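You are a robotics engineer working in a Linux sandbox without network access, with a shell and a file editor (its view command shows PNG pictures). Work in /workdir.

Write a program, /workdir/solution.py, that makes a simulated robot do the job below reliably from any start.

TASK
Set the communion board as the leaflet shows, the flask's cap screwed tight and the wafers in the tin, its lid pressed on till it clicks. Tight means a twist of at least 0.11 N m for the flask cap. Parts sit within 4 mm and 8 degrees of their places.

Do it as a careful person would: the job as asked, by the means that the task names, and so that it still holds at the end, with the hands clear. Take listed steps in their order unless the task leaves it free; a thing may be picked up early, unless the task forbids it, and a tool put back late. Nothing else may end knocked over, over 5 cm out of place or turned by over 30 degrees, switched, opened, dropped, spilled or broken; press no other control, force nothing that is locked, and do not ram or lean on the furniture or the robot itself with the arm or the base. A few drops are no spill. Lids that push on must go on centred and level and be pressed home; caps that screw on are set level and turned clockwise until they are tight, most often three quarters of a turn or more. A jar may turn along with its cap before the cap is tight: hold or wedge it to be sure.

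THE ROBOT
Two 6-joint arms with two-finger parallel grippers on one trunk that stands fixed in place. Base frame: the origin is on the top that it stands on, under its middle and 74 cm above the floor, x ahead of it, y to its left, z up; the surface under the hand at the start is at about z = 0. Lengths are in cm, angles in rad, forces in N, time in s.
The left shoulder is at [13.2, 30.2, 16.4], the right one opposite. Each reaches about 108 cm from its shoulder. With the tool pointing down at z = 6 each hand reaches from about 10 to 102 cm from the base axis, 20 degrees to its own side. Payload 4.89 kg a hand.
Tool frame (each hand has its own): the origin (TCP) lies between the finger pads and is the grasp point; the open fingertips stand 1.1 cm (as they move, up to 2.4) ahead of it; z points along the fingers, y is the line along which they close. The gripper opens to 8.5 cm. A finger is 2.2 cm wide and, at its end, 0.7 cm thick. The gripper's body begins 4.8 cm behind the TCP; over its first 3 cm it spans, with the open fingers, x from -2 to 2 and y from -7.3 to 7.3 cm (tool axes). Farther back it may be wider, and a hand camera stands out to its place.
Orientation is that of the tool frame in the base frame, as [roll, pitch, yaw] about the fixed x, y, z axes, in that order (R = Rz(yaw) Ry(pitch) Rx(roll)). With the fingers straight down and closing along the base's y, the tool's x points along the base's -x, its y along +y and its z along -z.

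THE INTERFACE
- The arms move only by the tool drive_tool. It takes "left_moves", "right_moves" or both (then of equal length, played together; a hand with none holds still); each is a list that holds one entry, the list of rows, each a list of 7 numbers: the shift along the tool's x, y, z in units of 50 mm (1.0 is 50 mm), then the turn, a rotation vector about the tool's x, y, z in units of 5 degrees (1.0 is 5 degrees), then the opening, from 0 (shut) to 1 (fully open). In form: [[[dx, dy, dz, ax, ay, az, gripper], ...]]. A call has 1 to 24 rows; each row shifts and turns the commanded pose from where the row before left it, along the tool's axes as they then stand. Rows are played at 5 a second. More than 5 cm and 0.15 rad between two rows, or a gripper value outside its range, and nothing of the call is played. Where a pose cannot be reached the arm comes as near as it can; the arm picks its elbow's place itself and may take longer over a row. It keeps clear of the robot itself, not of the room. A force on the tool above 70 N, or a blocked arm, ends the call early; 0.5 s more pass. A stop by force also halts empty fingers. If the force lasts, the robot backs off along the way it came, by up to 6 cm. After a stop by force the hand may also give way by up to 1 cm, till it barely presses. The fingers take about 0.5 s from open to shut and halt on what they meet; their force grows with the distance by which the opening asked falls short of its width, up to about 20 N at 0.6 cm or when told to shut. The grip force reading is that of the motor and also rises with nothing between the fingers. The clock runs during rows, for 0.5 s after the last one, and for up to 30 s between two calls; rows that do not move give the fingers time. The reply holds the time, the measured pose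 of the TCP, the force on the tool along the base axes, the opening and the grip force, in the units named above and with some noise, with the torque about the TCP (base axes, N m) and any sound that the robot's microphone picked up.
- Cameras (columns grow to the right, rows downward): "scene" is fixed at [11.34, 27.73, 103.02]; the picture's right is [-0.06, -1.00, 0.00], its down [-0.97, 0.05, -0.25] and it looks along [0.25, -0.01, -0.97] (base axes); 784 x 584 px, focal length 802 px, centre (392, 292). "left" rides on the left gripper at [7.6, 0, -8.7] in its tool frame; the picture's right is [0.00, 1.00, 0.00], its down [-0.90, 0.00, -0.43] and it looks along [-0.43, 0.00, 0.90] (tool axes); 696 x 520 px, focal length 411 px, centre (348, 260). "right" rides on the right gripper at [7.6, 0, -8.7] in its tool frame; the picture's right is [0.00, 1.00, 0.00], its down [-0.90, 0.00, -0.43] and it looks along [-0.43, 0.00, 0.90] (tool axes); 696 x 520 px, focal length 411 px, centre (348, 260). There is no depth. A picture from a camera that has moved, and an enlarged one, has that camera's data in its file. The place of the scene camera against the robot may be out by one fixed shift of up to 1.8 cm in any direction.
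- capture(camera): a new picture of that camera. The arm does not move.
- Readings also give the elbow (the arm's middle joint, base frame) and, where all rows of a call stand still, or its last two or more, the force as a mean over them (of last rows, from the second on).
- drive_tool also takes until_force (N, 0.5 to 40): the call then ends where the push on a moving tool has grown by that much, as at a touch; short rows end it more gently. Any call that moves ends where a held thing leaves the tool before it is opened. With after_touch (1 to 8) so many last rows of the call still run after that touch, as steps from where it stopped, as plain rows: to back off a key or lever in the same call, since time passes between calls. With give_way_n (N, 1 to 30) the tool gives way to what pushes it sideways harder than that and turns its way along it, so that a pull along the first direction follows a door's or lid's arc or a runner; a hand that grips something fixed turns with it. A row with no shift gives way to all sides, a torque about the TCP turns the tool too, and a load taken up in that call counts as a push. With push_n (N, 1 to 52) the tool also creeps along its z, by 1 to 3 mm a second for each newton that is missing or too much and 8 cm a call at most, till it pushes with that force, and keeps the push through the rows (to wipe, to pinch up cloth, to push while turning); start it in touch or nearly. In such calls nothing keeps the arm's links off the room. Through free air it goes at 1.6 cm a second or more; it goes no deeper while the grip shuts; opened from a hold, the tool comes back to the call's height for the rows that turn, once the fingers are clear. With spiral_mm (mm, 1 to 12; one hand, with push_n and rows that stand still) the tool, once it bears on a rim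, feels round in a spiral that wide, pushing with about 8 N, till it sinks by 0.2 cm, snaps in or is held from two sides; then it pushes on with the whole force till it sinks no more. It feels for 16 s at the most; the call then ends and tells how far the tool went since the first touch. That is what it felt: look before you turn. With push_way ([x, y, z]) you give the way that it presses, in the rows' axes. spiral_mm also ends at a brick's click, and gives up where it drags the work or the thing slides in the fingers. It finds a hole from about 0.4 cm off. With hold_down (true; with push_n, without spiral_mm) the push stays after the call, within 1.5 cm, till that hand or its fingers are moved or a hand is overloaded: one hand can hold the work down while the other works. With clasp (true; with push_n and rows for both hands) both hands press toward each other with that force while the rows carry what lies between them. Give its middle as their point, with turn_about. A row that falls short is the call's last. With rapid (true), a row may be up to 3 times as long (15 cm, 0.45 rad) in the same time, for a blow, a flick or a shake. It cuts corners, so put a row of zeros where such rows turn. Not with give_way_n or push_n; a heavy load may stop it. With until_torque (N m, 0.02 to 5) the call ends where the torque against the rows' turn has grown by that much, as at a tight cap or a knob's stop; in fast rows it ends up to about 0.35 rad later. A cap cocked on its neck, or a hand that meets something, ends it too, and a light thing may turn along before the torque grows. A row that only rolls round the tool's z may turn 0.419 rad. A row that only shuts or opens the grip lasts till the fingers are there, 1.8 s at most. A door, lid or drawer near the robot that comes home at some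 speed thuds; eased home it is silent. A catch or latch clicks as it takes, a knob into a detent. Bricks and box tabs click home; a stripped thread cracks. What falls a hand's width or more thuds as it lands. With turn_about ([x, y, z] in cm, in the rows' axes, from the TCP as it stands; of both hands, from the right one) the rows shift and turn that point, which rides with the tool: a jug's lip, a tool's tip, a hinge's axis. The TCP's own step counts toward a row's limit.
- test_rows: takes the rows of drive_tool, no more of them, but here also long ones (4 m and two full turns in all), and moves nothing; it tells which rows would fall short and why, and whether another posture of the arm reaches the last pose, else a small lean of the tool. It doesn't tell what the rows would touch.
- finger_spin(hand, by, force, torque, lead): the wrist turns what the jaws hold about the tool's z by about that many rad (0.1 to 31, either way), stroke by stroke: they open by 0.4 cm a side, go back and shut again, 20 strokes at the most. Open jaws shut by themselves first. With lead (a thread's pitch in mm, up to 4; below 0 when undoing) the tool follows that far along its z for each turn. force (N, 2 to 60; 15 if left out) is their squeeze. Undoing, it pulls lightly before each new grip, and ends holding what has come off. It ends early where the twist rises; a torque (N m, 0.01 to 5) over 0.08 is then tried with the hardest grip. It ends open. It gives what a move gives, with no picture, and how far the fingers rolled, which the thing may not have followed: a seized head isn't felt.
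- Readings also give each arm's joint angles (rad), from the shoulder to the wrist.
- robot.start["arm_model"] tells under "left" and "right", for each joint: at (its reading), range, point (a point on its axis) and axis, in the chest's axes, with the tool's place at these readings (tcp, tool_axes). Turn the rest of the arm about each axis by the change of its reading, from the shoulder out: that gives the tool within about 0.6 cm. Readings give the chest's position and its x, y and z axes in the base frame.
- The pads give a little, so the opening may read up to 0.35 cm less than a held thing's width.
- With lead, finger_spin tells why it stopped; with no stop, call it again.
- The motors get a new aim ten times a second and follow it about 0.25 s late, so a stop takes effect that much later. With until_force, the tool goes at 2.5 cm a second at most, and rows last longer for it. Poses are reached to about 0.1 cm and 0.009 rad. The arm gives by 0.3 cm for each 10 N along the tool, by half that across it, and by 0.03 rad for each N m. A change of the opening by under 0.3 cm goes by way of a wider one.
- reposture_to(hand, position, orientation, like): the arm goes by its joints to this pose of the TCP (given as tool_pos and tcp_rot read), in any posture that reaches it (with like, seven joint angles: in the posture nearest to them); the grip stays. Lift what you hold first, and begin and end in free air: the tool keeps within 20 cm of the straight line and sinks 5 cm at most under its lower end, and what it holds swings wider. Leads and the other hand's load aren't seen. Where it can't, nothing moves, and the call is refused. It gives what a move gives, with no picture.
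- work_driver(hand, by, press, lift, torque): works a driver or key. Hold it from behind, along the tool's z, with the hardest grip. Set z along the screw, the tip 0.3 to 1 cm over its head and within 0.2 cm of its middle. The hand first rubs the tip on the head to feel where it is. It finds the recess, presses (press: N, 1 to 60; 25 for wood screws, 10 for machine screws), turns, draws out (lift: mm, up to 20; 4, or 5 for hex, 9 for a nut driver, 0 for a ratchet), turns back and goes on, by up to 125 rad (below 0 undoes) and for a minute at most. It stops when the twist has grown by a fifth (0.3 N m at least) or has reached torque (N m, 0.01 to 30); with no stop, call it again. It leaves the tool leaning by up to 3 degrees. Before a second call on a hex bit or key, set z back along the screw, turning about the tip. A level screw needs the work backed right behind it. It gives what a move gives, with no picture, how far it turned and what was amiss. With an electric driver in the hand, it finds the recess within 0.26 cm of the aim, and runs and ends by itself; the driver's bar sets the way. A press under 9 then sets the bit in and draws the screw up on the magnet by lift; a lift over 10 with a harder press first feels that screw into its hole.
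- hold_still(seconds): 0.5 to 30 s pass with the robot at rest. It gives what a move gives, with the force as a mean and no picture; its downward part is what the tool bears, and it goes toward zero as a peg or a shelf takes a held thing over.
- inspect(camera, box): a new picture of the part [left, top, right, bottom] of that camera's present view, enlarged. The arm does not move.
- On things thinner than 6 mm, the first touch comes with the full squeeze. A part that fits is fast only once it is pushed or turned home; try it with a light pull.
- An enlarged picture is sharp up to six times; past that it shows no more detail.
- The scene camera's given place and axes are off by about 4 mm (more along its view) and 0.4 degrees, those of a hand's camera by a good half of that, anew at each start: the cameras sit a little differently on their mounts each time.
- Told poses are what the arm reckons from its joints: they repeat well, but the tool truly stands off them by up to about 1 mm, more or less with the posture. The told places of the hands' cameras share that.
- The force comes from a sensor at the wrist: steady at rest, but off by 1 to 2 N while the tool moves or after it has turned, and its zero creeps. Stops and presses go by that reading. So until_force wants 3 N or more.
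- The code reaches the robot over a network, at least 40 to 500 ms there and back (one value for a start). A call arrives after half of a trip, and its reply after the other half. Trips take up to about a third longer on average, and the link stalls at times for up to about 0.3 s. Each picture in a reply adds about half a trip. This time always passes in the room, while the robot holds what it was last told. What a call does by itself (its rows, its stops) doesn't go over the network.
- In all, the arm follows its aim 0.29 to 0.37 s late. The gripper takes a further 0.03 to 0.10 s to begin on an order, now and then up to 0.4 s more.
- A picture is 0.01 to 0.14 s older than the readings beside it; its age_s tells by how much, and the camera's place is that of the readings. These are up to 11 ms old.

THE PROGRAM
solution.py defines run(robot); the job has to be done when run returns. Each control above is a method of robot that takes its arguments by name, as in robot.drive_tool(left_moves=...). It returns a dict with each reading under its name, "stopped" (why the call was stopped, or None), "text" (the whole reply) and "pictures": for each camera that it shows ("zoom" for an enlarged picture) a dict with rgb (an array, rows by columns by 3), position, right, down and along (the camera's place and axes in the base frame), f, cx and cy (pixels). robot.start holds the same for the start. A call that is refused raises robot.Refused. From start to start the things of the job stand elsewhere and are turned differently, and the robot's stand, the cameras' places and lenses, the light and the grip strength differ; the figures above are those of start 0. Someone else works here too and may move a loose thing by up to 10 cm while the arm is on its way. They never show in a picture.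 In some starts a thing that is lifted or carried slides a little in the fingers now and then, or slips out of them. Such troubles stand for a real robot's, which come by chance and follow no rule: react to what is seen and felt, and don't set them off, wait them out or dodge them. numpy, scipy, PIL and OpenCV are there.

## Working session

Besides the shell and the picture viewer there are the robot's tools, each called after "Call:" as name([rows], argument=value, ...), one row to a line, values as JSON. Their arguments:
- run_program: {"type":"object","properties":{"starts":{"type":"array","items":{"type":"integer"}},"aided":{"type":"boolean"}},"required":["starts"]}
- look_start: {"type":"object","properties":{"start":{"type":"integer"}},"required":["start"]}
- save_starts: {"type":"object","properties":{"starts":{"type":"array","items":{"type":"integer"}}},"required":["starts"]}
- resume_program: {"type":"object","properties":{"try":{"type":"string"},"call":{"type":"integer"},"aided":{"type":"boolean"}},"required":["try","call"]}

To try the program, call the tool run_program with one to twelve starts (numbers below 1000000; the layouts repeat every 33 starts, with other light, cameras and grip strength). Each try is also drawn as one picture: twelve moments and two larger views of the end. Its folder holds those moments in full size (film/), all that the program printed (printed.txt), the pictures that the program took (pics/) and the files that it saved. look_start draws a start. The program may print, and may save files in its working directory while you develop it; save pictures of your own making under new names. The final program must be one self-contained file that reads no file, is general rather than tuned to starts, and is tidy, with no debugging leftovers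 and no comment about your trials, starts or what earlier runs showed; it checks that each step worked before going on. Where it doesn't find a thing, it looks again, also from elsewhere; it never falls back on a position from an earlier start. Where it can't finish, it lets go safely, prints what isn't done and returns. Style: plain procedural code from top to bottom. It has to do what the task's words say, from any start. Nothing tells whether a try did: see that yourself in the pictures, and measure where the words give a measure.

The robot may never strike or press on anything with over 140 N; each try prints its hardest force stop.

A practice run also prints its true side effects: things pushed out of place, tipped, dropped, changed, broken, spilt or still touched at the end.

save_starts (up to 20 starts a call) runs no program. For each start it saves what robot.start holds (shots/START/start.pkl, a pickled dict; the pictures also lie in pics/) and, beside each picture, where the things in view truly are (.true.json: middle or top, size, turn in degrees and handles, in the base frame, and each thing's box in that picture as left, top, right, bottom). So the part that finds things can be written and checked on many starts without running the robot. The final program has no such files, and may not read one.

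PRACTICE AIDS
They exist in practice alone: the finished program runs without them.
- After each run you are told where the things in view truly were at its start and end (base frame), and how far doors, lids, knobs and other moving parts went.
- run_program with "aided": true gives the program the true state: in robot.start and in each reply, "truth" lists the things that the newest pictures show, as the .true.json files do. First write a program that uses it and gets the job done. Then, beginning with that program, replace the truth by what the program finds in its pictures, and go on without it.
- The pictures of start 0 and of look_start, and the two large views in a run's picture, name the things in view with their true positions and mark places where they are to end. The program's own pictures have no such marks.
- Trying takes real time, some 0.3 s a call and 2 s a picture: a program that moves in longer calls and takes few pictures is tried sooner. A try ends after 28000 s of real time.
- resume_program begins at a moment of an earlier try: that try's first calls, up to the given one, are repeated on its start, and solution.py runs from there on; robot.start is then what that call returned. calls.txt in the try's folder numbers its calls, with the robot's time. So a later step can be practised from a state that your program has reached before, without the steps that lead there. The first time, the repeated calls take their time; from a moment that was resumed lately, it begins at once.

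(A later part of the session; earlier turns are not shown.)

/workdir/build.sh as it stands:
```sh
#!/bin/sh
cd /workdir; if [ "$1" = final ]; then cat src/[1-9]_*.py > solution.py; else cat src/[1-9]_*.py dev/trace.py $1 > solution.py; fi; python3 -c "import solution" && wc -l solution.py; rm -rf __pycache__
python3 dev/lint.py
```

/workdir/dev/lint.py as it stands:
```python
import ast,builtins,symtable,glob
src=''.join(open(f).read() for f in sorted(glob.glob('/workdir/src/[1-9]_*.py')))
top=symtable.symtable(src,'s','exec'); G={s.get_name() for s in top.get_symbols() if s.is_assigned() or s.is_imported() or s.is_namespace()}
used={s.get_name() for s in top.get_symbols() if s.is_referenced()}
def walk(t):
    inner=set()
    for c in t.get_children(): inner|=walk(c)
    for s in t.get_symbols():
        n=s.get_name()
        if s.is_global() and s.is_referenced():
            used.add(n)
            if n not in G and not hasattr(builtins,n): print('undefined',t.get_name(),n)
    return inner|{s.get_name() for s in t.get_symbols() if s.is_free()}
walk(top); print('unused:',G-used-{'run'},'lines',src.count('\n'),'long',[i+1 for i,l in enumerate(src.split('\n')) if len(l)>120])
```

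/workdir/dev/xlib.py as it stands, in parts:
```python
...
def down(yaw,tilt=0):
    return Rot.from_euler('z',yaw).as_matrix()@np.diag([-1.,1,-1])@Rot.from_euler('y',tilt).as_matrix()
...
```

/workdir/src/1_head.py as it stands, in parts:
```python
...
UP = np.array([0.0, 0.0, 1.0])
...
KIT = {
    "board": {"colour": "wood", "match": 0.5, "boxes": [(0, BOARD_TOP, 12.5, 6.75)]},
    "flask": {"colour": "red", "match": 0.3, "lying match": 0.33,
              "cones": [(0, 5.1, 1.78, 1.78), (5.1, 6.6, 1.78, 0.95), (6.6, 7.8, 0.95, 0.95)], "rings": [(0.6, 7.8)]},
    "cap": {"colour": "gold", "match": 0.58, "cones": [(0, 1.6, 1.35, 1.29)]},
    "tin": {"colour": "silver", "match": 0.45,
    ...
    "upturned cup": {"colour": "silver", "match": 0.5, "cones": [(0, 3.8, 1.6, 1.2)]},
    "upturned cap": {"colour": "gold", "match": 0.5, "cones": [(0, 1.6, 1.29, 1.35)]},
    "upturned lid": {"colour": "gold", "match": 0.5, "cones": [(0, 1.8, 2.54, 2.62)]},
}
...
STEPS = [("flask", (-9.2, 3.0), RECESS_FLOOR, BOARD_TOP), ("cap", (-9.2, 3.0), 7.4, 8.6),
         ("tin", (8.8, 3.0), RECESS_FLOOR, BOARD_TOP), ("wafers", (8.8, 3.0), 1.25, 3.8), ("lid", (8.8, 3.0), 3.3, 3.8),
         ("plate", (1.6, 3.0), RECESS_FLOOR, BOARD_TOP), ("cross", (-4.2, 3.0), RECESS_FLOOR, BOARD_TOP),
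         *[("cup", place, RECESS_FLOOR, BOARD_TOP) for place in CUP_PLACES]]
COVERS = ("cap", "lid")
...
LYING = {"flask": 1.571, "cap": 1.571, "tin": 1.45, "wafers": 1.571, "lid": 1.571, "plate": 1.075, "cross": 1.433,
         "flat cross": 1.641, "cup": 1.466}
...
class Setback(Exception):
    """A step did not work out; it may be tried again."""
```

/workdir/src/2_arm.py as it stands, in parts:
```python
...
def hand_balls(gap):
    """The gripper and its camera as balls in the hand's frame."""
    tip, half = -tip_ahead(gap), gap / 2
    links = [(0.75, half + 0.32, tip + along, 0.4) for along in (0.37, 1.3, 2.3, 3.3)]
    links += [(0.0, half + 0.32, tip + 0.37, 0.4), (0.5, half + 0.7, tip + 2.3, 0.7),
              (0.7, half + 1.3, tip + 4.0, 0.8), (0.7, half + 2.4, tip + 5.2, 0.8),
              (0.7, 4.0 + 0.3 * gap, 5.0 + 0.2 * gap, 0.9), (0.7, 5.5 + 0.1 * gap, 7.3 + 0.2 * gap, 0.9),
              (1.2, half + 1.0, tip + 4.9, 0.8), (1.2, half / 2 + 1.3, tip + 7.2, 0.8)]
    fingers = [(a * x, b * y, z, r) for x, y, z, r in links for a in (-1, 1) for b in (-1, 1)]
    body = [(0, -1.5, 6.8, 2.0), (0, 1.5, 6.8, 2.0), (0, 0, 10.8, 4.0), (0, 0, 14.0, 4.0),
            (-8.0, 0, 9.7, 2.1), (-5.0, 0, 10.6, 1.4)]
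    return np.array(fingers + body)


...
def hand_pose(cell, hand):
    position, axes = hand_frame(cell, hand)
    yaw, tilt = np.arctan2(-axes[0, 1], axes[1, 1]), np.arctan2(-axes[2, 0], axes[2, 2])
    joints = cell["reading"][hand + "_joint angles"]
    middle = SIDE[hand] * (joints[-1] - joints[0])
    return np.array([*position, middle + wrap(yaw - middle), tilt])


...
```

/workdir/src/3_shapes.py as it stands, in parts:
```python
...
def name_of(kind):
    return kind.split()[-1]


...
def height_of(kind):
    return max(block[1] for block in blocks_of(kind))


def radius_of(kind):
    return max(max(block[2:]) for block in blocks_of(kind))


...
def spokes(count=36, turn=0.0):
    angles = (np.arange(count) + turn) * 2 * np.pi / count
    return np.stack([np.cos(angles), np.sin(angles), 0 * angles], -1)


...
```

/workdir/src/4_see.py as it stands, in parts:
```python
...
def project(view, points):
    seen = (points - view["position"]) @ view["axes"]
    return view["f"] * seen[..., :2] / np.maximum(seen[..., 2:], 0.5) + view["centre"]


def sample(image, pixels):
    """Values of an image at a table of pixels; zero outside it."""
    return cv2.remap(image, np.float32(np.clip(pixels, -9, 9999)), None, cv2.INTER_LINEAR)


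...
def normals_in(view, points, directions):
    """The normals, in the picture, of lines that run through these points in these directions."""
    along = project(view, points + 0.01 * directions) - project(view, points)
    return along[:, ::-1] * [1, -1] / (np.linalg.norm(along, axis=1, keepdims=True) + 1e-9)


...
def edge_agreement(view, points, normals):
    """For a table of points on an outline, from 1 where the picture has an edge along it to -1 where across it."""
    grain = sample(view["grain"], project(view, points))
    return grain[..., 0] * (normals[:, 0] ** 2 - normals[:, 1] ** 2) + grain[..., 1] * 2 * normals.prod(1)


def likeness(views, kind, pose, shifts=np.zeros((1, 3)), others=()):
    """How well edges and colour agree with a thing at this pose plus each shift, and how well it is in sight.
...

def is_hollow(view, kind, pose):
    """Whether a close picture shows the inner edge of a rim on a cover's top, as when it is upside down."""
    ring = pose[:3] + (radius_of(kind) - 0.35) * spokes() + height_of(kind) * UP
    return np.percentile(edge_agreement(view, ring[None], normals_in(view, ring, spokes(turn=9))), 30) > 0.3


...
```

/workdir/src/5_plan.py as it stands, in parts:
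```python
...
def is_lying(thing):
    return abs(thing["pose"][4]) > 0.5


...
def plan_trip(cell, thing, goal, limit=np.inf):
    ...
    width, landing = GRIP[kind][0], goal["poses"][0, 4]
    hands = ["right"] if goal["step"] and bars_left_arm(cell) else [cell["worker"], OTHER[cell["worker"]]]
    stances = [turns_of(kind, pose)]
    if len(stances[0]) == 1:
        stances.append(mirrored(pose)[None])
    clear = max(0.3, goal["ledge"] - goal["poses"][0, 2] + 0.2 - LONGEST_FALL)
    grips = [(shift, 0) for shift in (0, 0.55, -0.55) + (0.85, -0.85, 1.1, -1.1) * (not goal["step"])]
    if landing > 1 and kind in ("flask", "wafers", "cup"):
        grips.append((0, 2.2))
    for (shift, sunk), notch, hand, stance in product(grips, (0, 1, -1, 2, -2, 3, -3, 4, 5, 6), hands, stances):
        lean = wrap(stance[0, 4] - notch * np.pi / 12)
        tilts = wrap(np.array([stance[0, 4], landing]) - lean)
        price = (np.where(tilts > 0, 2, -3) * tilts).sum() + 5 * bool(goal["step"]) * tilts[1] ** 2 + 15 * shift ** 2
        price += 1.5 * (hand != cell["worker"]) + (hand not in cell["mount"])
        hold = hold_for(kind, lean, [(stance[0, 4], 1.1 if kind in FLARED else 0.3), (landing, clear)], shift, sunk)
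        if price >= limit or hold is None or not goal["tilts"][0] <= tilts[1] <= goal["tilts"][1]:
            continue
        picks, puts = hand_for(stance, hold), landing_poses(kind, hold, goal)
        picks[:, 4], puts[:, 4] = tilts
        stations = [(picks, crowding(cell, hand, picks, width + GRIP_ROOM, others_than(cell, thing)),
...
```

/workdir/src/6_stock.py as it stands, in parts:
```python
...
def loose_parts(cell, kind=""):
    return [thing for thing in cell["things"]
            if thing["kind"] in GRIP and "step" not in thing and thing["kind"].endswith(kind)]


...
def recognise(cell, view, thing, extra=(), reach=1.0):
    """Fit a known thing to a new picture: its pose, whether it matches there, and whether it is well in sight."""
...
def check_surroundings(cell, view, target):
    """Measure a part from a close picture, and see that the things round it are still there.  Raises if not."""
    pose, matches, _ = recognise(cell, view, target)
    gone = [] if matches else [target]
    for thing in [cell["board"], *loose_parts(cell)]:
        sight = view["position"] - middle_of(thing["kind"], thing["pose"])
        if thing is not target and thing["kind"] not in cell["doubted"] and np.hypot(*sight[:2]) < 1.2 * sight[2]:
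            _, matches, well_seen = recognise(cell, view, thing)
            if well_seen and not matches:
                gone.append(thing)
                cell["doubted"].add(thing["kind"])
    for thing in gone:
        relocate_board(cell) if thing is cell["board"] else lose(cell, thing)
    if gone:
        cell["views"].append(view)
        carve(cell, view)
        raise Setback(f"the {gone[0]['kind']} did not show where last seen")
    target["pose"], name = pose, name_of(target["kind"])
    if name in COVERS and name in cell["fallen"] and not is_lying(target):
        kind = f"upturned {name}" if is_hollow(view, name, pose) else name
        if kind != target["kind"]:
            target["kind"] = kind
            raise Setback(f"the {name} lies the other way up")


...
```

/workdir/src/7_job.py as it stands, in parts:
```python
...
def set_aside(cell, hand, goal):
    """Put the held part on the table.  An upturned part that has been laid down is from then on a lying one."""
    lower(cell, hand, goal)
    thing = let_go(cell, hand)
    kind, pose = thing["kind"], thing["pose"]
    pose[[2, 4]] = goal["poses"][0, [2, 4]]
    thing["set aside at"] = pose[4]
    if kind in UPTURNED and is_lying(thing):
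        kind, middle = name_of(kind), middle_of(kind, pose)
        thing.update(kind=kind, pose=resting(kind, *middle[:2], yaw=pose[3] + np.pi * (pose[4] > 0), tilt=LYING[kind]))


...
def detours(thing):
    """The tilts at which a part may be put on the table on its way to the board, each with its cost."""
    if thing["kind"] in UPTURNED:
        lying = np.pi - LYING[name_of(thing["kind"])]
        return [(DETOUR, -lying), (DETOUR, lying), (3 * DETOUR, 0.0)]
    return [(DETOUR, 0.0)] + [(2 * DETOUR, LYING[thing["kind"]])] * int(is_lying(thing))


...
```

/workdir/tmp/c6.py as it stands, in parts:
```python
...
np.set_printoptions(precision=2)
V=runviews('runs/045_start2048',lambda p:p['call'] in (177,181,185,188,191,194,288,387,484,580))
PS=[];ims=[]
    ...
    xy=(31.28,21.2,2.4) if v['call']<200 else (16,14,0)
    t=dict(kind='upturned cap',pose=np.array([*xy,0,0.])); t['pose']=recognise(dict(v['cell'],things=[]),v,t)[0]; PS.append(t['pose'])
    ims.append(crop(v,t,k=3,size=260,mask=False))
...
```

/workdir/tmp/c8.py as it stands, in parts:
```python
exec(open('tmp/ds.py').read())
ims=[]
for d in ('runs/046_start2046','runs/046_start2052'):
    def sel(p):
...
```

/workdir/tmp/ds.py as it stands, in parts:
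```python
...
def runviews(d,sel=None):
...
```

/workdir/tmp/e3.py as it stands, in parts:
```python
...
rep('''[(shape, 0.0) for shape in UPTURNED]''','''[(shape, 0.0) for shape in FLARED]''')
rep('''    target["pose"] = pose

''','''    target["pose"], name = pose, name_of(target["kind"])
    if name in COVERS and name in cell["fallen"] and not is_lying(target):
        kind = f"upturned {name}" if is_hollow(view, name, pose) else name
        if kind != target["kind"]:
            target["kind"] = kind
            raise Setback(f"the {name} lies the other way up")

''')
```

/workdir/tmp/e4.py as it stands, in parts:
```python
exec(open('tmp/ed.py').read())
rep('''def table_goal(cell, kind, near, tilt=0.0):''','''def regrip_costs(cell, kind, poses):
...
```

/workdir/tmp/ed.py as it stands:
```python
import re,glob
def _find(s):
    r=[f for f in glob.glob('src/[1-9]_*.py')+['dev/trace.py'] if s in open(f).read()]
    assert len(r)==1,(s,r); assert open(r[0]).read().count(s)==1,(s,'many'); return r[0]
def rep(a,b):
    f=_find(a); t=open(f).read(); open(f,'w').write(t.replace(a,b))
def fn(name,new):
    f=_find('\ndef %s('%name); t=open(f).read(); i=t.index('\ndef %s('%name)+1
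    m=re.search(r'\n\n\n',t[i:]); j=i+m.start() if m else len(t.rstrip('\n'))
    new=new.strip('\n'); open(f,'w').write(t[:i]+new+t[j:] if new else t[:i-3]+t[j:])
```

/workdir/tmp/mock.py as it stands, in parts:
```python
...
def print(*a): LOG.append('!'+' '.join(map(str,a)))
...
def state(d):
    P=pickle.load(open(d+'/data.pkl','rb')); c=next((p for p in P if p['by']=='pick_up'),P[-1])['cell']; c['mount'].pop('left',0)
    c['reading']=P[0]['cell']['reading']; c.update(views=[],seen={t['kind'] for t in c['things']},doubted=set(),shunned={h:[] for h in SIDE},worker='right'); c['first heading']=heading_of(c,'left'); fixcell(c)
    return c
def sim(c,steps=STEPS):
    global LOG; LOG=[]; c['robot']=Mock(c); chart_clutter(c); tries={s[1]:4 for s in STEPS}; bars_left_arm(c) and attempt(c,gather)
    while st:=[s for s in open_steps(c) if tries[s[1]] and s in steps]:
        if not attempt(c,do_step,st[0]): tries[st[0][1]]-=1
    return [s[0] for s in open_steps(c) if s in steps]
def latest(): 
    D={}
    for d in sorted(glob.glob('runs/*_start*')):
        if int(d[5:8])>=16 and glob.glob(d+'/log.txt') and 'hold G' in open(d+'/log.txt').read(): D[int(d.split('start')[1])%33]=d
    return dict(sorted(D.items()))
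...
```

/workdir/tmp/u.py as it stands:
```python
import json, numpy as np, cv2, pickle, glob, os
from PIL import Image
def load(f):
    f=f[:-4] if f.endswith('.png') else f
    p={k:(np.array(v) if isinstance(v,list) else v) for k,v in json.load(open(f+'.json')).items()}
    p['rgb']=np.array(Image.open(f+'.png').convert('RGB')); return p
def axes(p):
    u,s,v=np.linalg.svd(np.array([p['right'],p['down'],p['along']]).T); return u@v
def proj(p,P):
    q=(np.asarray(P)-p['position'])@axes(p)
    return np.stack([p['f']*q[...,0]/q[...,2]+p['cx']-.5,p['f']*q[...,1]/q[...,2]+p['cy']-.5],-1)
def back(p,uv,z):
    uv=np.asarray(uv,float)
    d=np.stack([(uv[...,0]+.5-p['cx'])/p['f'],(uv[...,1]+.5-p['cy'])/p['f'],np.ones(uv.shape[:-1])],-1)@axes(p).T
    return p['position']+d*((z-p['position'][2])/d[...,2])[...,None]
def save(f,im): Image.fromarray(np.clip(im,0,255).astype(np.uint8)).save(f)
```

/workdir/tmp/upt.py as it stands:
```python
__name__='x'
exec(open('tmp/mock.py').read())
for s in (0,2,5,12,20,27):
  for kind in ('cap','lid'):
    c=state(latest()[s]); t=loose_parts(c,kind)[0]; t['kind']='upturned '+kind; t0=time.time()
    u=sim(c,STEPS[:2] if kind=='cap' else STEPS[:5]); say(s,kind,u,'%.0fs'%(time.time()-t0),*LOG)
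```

View /workdir/tmp/a.png

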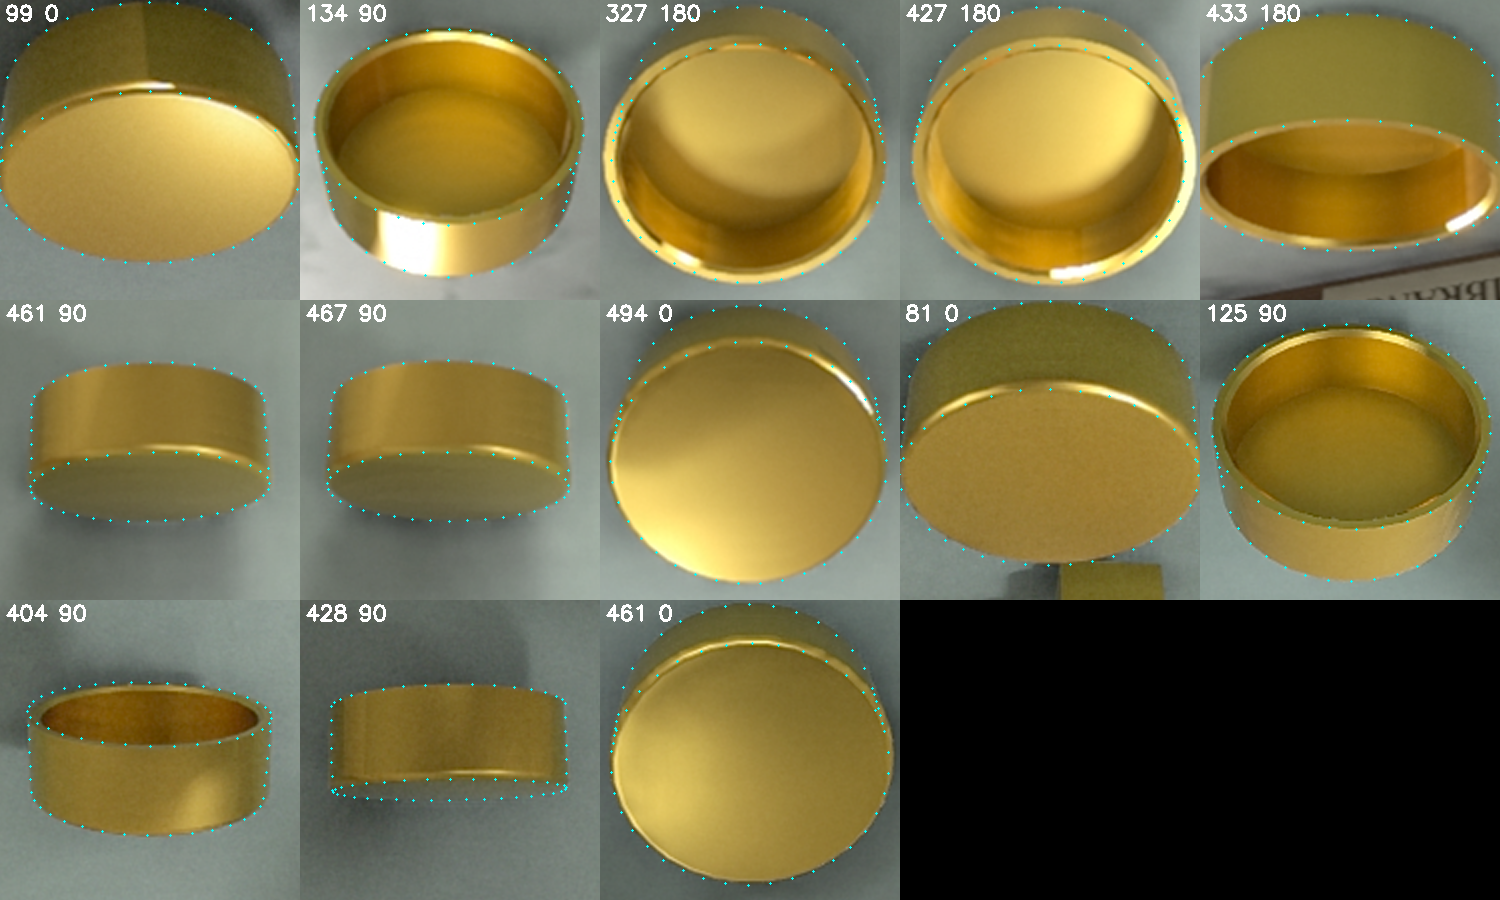

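```bash
cd /workdir && cat > tmp/c9.py <<'E'
exec(open('tmp/ds.py').read())
np.set_printoptions(precision=2)
KIT['upturned cap']['rings']=[(1.03,1.6)]; KIT['upturned lid']['rings']=[(2.35,1.8)]
R={}
for d in sorted(glob.glob('runs/04[2356]_start*')):
    def near(p):
        c=p['cell']
        return [t for t in c['things'] if name_of(t['kind']) in COVERS and 'step' not in t and not is_lying(t) and np.linalg.norm(t['pose'][:2]-hand_pose(c,p['cam'])[:2])<2.2]
    for v in runviews(d,lambda p:p['by']=='pick_up' and not p['cell']['load'] and near(p)):
        c=v['cell']; t=near(dict(cell=c,cam=v['camera']))[0]; k=name_of(t['kind']); t['kind']=k
        pose,m,_=recognise(c,v,t)
        if not m: continue
        s0=likeness([v],k,pose)[0][0]
        t['kind']='upturned '+k; p1=recognise(c,v,t)[0]; s1=likeness([v],t['kind'],p1)[0][0]
        row=[s1-s0]
        ring=p1[:3]+(radius_of(k)-.35)*spokes()+height_of(k)*UP
        row+=list(np.percentile(edge_agreement(v,ring[None],normals_in(v,ring,spokes(turn=9)))[0],[30,50]))
        disc=pose[:3]+height_of(k)*UP+np.linspace(.1,radius_of(k)-.4,12)[:,None,None]*spokes()
        g=np.linalg.norm(sample(v['grain'],project(v,disc)),axis=-1); sh=sample(v['shade'],project(v,disc))
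        row+=[g.mean(),np.percentile(g,90),np.median(g.max(0)),sh[...,0].std(),sh[...,1].std(),sh[...,2].std()]
        up='045_start2048' in d and k=='cap' and v['call']>180 or '046_start2046' in d and v['call'] in (327,427,433)
        R.setdefault((k,up),[]).append(row)
for k,r in R.items(): print(k,len(r)); print(np.percentile(r,[0,50,90,100],axis=0) if len(r)>6 else np.array(r))
E
timeout 550 python3 tmp/c9.py
```

```text
('cap', False) 48
[[-0.38 -0.14 -0.01  0.03  0.05  0.06  0.01  0.    0.01]
 [-0.24  0.    0.04  0.12  0.24  0.21  0.09  0.01  0.01]
 [-0.18  0.07  0.18  0.35  0.57  0.55  0.19  0.05  0.09]
 [-0.11  0.13  0.53  0.43  0.79  0.8   0.29  0.08  0.19]]
('lid', False) 54
[[-0.2  -0.03  0.02  0.03  0.04  0.05  0.02  0.    0.01]
 [-0.13  0.03  0.1   0.1   0.2   0.2   0.17  0.01  0.02]
 [-0.08  0.07  0.22  0.2   0.4   0.4   0.25  0.04  0.06]
 [-0.04  0.21  0.48  0.3   0.56  0.59  0.46  0.08  0.19]]
('cap', True) 5
[[0.03 0.7  0.78 0.42 0.8  0.76 0.25 0.06 0.08]
 [0.04 0.79 0.84 0.37 0.83 0.91 0.13 0.04 0.07]
 [0.04 0.78 0.83 0.41 0.8  0.86 0.15 0.04 0.1 ]
 [0.03 0.74 0.8  0.42 0.79 0.83 0.15 0.04 0.09]
 [0.04 0.81 0.89 0.45 0.81 0.85 0.21 0.05 0.09]]
('lid', True) 3
[[ 0.    0.53  0.82  0.34  0.83  0.87  0.34  0.07  0.15]
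 [ 0.    0.65  0.81  0.31  0.86  0.91  0.36  0.08  0.18]
 [-0.02  0.7   0.79  0.32  0.89  0.93  0.21  0.06  0.17]]
```

```bash
cd /workdir && cat > tmp/e5.py <<'E'
exec(open('tmp/ed.py').read())
fn('is_hollow','')
rep('''[(0, 1.6, 1.29, 1.35)]}''','''[(0, 1.6, 1.29, 1.35)], "rings": [(1.03, 1.6)]}''')
rep('''[(0, 1.8, 2.54, 2.62)]}''','''[(0, 1.8, 2.54, 2.62)], "rings": [(2.35, 1.8)]}''')
rep('''    target["pose"], name = pose, name_of(target["kind"])
    if name in COVERS and name in cell["fallen"] and not is_lying(target):
        kind = f"upturned {name}" if is_hollow(view, name, pose) else name
        if kind != target["kind"]:
            target["kind"] = kind
            raise Setback(f"the {name} lies the other way up")
''','''    target["pose"] = pose
    if name_of(target["kind"]) in cell["fallen"].intersection(COVERS) and not is_lying(target):
        check_side_up(cell, view, target)


def check_side_up(cell, view, cover):
    """A cover that shows the inner edge of its rim is upside down.  Raises if it is not the way up it was taken to be."""
    before, name = cover["kind"], name_of(cover["kind"])
    cover["kind"] = "upturned " + name
    ring = recognise(cell, view, cover)[0][:3] + (radius_of(name) - 0.35) * spokes() + height_of(name) * UP
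    if np.percentile(edge_agreement(view, ring[None], normals_in(view, ring, spokes(turn=9))), 30) < 0.37:
        cover["kind"] = name
    if cover["kind"] != before:
        raise Setback(f"the {name} lies the other way up")
'''.replace("Raises if it is not the way up it was taken to be.","Raises if it was taken the wrong way up."))
E
python3 tmp/e5.py && ./build.sh; awk -F'[][ ]' '$2>=50 && $2<=80' runs/046_start2046/log.txt | cut -c1-200; echo; awk -F'[][ ]' '$2>=182 && $2<=190' runs/046_start2052/log.txt | cut -c1-200
```

```text
1934 solution.py
unused: set() lines 1874 long []
[51 90]   see board [-0.07  0.2   0.14 -0.  ] 0.81/1.8 
[51 90]   see board [ 0.17 -0.16  0.17 -0.  ] 0.81/2.1 
[51 90]   see board [-0.22 -0.2   0.15 -0.  ] 0.82/2.2 
[51 90] calib left [-0.05 -0.21  0.09] [0.19 0.08 0.03] [30.6  14.27 -0.02  4.72 -0.  ]
[55 102]   see cap [ 0.01 -0.02 -0.    0.  ] 0.83/2.2 
[55 102]   see lid [-0.03 -0.06 -0.    0.01] 0.84/1.5 
[55 102]   see wafers [0. 0. 0. 0.] 0.00/0.0 NO
[55 102]   see cup [0. 0. 0. 0.] 0.00/0.0 NO
[55 102]   see cup [-0.1  -0.23  0.    0.  ] 0.79/2.2 
[58 104]     l {'until_force': 6} [40.48, 38.21, 2.85] F [-0.3, 1.0, 0.2] Tz -0.01 g 4.28   
[59 105]     l {'until_force': 25} [40.46, 38.31, 2.83] F [0.0, -0.2, -0.3] Tz -0.02 g 4.28   
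[60 106]     l {'until_force': 25} [40.49, 38.21, 2.92] F [0.2, 0.0, 0.0] Tz 0.0 g 4.28   
[61 108]     l {'until_force': 25} [40.36, 38.27, 2.92] F [0.4, 0.6, -0.4] Tz 0.02 g 4.28   
[63 110]   hold G cap [ 0.  0. -0.  0.  0.] 0.81 gap 2.69
[70 121]   hold C cap [-0.01  0.   -0.05  0.    0.  ] 0.83 gap 2.69
[71 121]     l {'until_force': 25} [3.55, 18.48, 3.49] F [0.6, -0.2, -0.2] Tz 0.04 g 2.69   
[72 122]   hold C cap [0. 0. 0. 0. 0.] 0.81 gap 2.69
[73 122]     l {'until_force': 25} [3.58, 18.47, 2.97] F [-0.2, -0.2, -1.0] Tz -0.04 g 2.69   
[74 124]     l {'until_force': 25} [3.47, 18.44, 2.9] F [-0.1, -1.2, 5.7] Tz -0.15 g 2.69   
[75 125]     l {'until_force': 25} [3.57, 18.41, 2.97] F [0.1, 0.4, 0.8] Tz 0.04 g 2.69 touch  
[75 126] !! SETBACK a short move was stopped

[182 352] plan 0.3s cap[15.98 14.79  1.35 -1.57  1.57] left cost 12.3 pick [15.96 11.9   2.32 -1.57  1.31] park 0.00 ASIDE
[185 358]   see cap [0.04 0.03 0.   0.  ] 0.83/2.2 
[185 358]   see upturned lid [-0.06 -0.01 -0.    0.01] 0.77/1.8 
[188 361]     l {'until_force': 6} [16.03, 11.89, 3.0] F [-1.0, 0.2, -0.4] Tz -0.16 g 4.32 touch  
[189 364] !! SETBACK the fingers met something on the way down to the cap
```

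```bash
cd /workdir && cat > tmp/e6.py <<'E'
exec(open('tmp/ed.py').read())
rep('''            (-8.0, 0, 9.7, 2.1), (-5.0, 0, 10.6, 1.4)]''','''            (4.2, 0, 8.8, 1.4), (-8.0, 0, 9.7, 2.1), (-5.0, 0, 10.6, 1.4)]''')
rep('''        grips.append((0, 2.2))
''','''        grips.append((0, 2.2))
    if name_of(kind) == "cap" and (landing or is_lying(thing)):
        grips += [(0.25, 0), (-0.25, 0)]
''')
E
python3 tmp/e6.py && ./build.sh && sed -i 's/(0,2,5,12,20,27)/(0,2,5,12,20)/' tmp/upt.py && (timeout 560 python3 tmp/mock.py > tmp/mock.out 2>&1 & timeout 500 python3 tmp/upt.py; wait; awk '{n=gsub(/A/,"A"); printf "%s %s %s A%d %s| ",$1,$2,$3,n,($0~/!/?"SETBACK":"")}' tmp/mock.out; echo; grep '!' tmp/mock.out | cut -c1-330)
```

```text
1936 solution.py
unused: set() lines 1876 long []
0 cap ['cap'] 26s fla:r1 upt:r10A cap:r3A cup:r2A cup:r2A cup:r2A cro:l5A cro:l3A !Setback: no hand can get at the cap. !Setback: search. !Setback: search. !Setback: search.
0 lid [] 9s fla:r1 cap:r1 roll5.5 tin:r3 waf:r3 upt:r7A lid:r7A lid:l5 lid:l2
2 cap [] 13s fla:r1@0.3 upt:r16A@0.2 cap:l5A cap:l1A cap:l14A cap:l1 roll5.5
2 lid [] 13s fla:r1@0.3 cap:l5A cap:l2A cap:l1 roll5.5 tin:l3 waf:r9@0.3 upt:l10A lid:l8A lid:l2
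5 cap ['cap'] 16s fla:r1 upt:r8A cap:r2A cro:r2A cup:r2A cup:r2A !Setback: no hand can get at the cap. !Setback: search. !Setback: search. !Setback: search.
5 lid [] 5s fla:r1 cap:r1 roll5.5 tin:r4 waf:r4 upt:r7A lid:r6A lid:r4
12 cap [] 13s fla:r2 upt:r3A upt:l16A upt:l13A cap:l6A cap:l12A cap:l1 roll5.5
12 lid [] 16s fla:r2 cap:r1 roll5.5 tin:r5 waf:r7A waf:r3 upt:r9A lid:l12A lid:l9A lid:r5 !Setback: the left hand has no clear way to [-22.  63.  64.]. lid:r5
20 cap [] 7s fla:r1 upt:r12A cap:r5A cap:r8A cap:r3 roll5.5
20 lid [] 12s fla:r1 cap:r2 roll5.5 tin:r4 waf:r3 upt:r8A lid:r3A lid:l9A lid:l6A lid:r4
0 [] 15s A0 | 1 [] 18s A4 SETBACK| 2 [] 19s A3 | 3 [] 18s A1 | 4 [] 19s A2 | 5 [] 9s A1 | 6 [] 9s A0 | 7 [] 15s A1 | 8 [] 12s A0 | 9 [] 10s A0 | 10 [] 18s A0 | 11 [] 18s A1 | 12 [] 8s A1 | 13 [] 10s A2 | 14 [] 11s A1 | 15 [] 9s A0 | 16 [] 15s A0 | 17 [] 13s A1 | 18 [] 11s A2 | 19 [] 10s A0 | 20 [] 9s A1 | 21 [] 13s A0 | 22 [] 13s A1 | 23 [] 11s A1 | 24 [] 13s A2 | 25 [] 13s A0 | 26 [] 9s A1 | 27 ['plate'] 11s A5 SETBACK| 28 [] 13s A1 | 29 [] 13s A0 | 30 [] 8s A0 | 31 [] 8s A0 | 32 [] 8s A0 | 
1 [] 18s fla:r5 cap:r6A !Setback: the right hand has no clear way to [35. 52.  6.]. cap:r7A cap:r1 roll5.5 tin:r3 waf:r15A waf:r3 lid:r7A lid:r2 pla:r2 cro:r1 cup:r2 cup:r2 cup:r2 cup:r4
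27 ['plate'] 11s upt:r2A cro:r2A cup:r2A cup:r2A cup:r1A !Setback: no hand can get at the plate. !Setback: search. !Setback: search. !Setback: search. cro:r0 cup:r2 cup:r2 cup:r2 cup:r3
```

```bash
cd /workdir && cat > tmp/e7.py <<'E'
exec(open('tmp/ed.py').read())
rep('''[(0.25, 0), (-0.25, 0)]''','''[(0.19, 0), (-0.19, 0)]''')
rep('''        lying = np.pi - LYING[name_of(thing["kind"])]
''','''        lying = min(np.pi - LYING[name_of(thing["kind"])], 1.9)
''')
E
python3 tmp/e7.py && ./build.sh && cat > tmp/upt.py <<'E'
__name__='x'
exec(open('tmp/mock.py').read())
for s in map(int,sys.argv[2:]):
  for kind in sys.argv[1].split(','):
    c=state(latest()[s]); t0=time.time()
    for t in loose_parts(c,kind)[:1]: t['kind']='upturned '+kind
    u=sim(c,STEPS[:{'cap':2,'tin':3,'lid':5,'plate':6,'cup':11}[kind]]); say(s,kind,u,'%.0fs'%(time.time()-t0),*LOG[[l[:3] for l in LOG+['upt']].index('upt'):][:9])
E
(timeout 560 python3 tmp/upt.py cap,tin 0 2 5 12 20 > tmp/u1.out 2>&1 & timeout 560 python3 tmp/upt.py plate,cup 0 2 5 12 20 27; wait; cat tmp/u1.out)
```

```text
1936 solution.py
unused: set() lines 1876 long []
0 plate [] 14s upt:l6A upt:l3A upt:r11A pla:l8
0 cup [] 11s upt:l12A cup:r11
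2 plate [] 14s upt:l16A pla:l7
2 cup [] 22s upt:l13A cup:r13
5 plate [] 16s upt:r12A pla:l8 pla:l6
5 cup [] 18s upt:l12A cup:r11
12 plate [] 16s upt:l15A upt:l12A pla:l10
12 cup [] 10s upt:r11A cup:l11 cup:l8
20 plate [] 14s upt:r3A upt:l18A upt:l15A pla:r8
20 cup [] 12s upt:l12A cup:r9
27 plate [] 5s upt:r2A upt:r11A pla:l8 pla:l5
27 cup [] 11s upt:r2A upt:r11A pla:l8 pla:l5 cro:l1 cup:l2 cup:l2 cup:r5 upt:r1A
0 cap [] 5s upt:r10A cap:r8A cap:r1 roll5.5
0 tin [] 6s upt:r9A tin:l11 tin:l8
2 cap [] 8s upt:l12A upt:l9A cap:l6A cap:l1 roll5.5
2 tin [] 17s upt:l11A tin:l8 !Setback: the left hand has no clear way to [16. 14.  9.]. tin:r11@0.3
5 cap [] 7s upt:r7A cap:r2A cap:r6A cap:r1 roll5.5
5 tin [] 5s upt:r11A tin:r5A tin:r3
12 cap [] 14s upt:r3A upt:l15A upt:l13A cap:l10A cap:l1 roll5.5
12 tin [] 11s upt:r9A tin:l9A tin:l6A tin:l3
20 cap [] 8s upt:r11A cap:r7A cap:r1 roll5.5
20 tin [] 7s upt:r10A tin:r6A tin:r3
```

```bash
cd /workdir && ./build.sh && grep -c "_flip" solution.py; cp -r src tmp/src_bak5
```

```text
1936 solution.py
unused: set() lines 1876 long []
0
```

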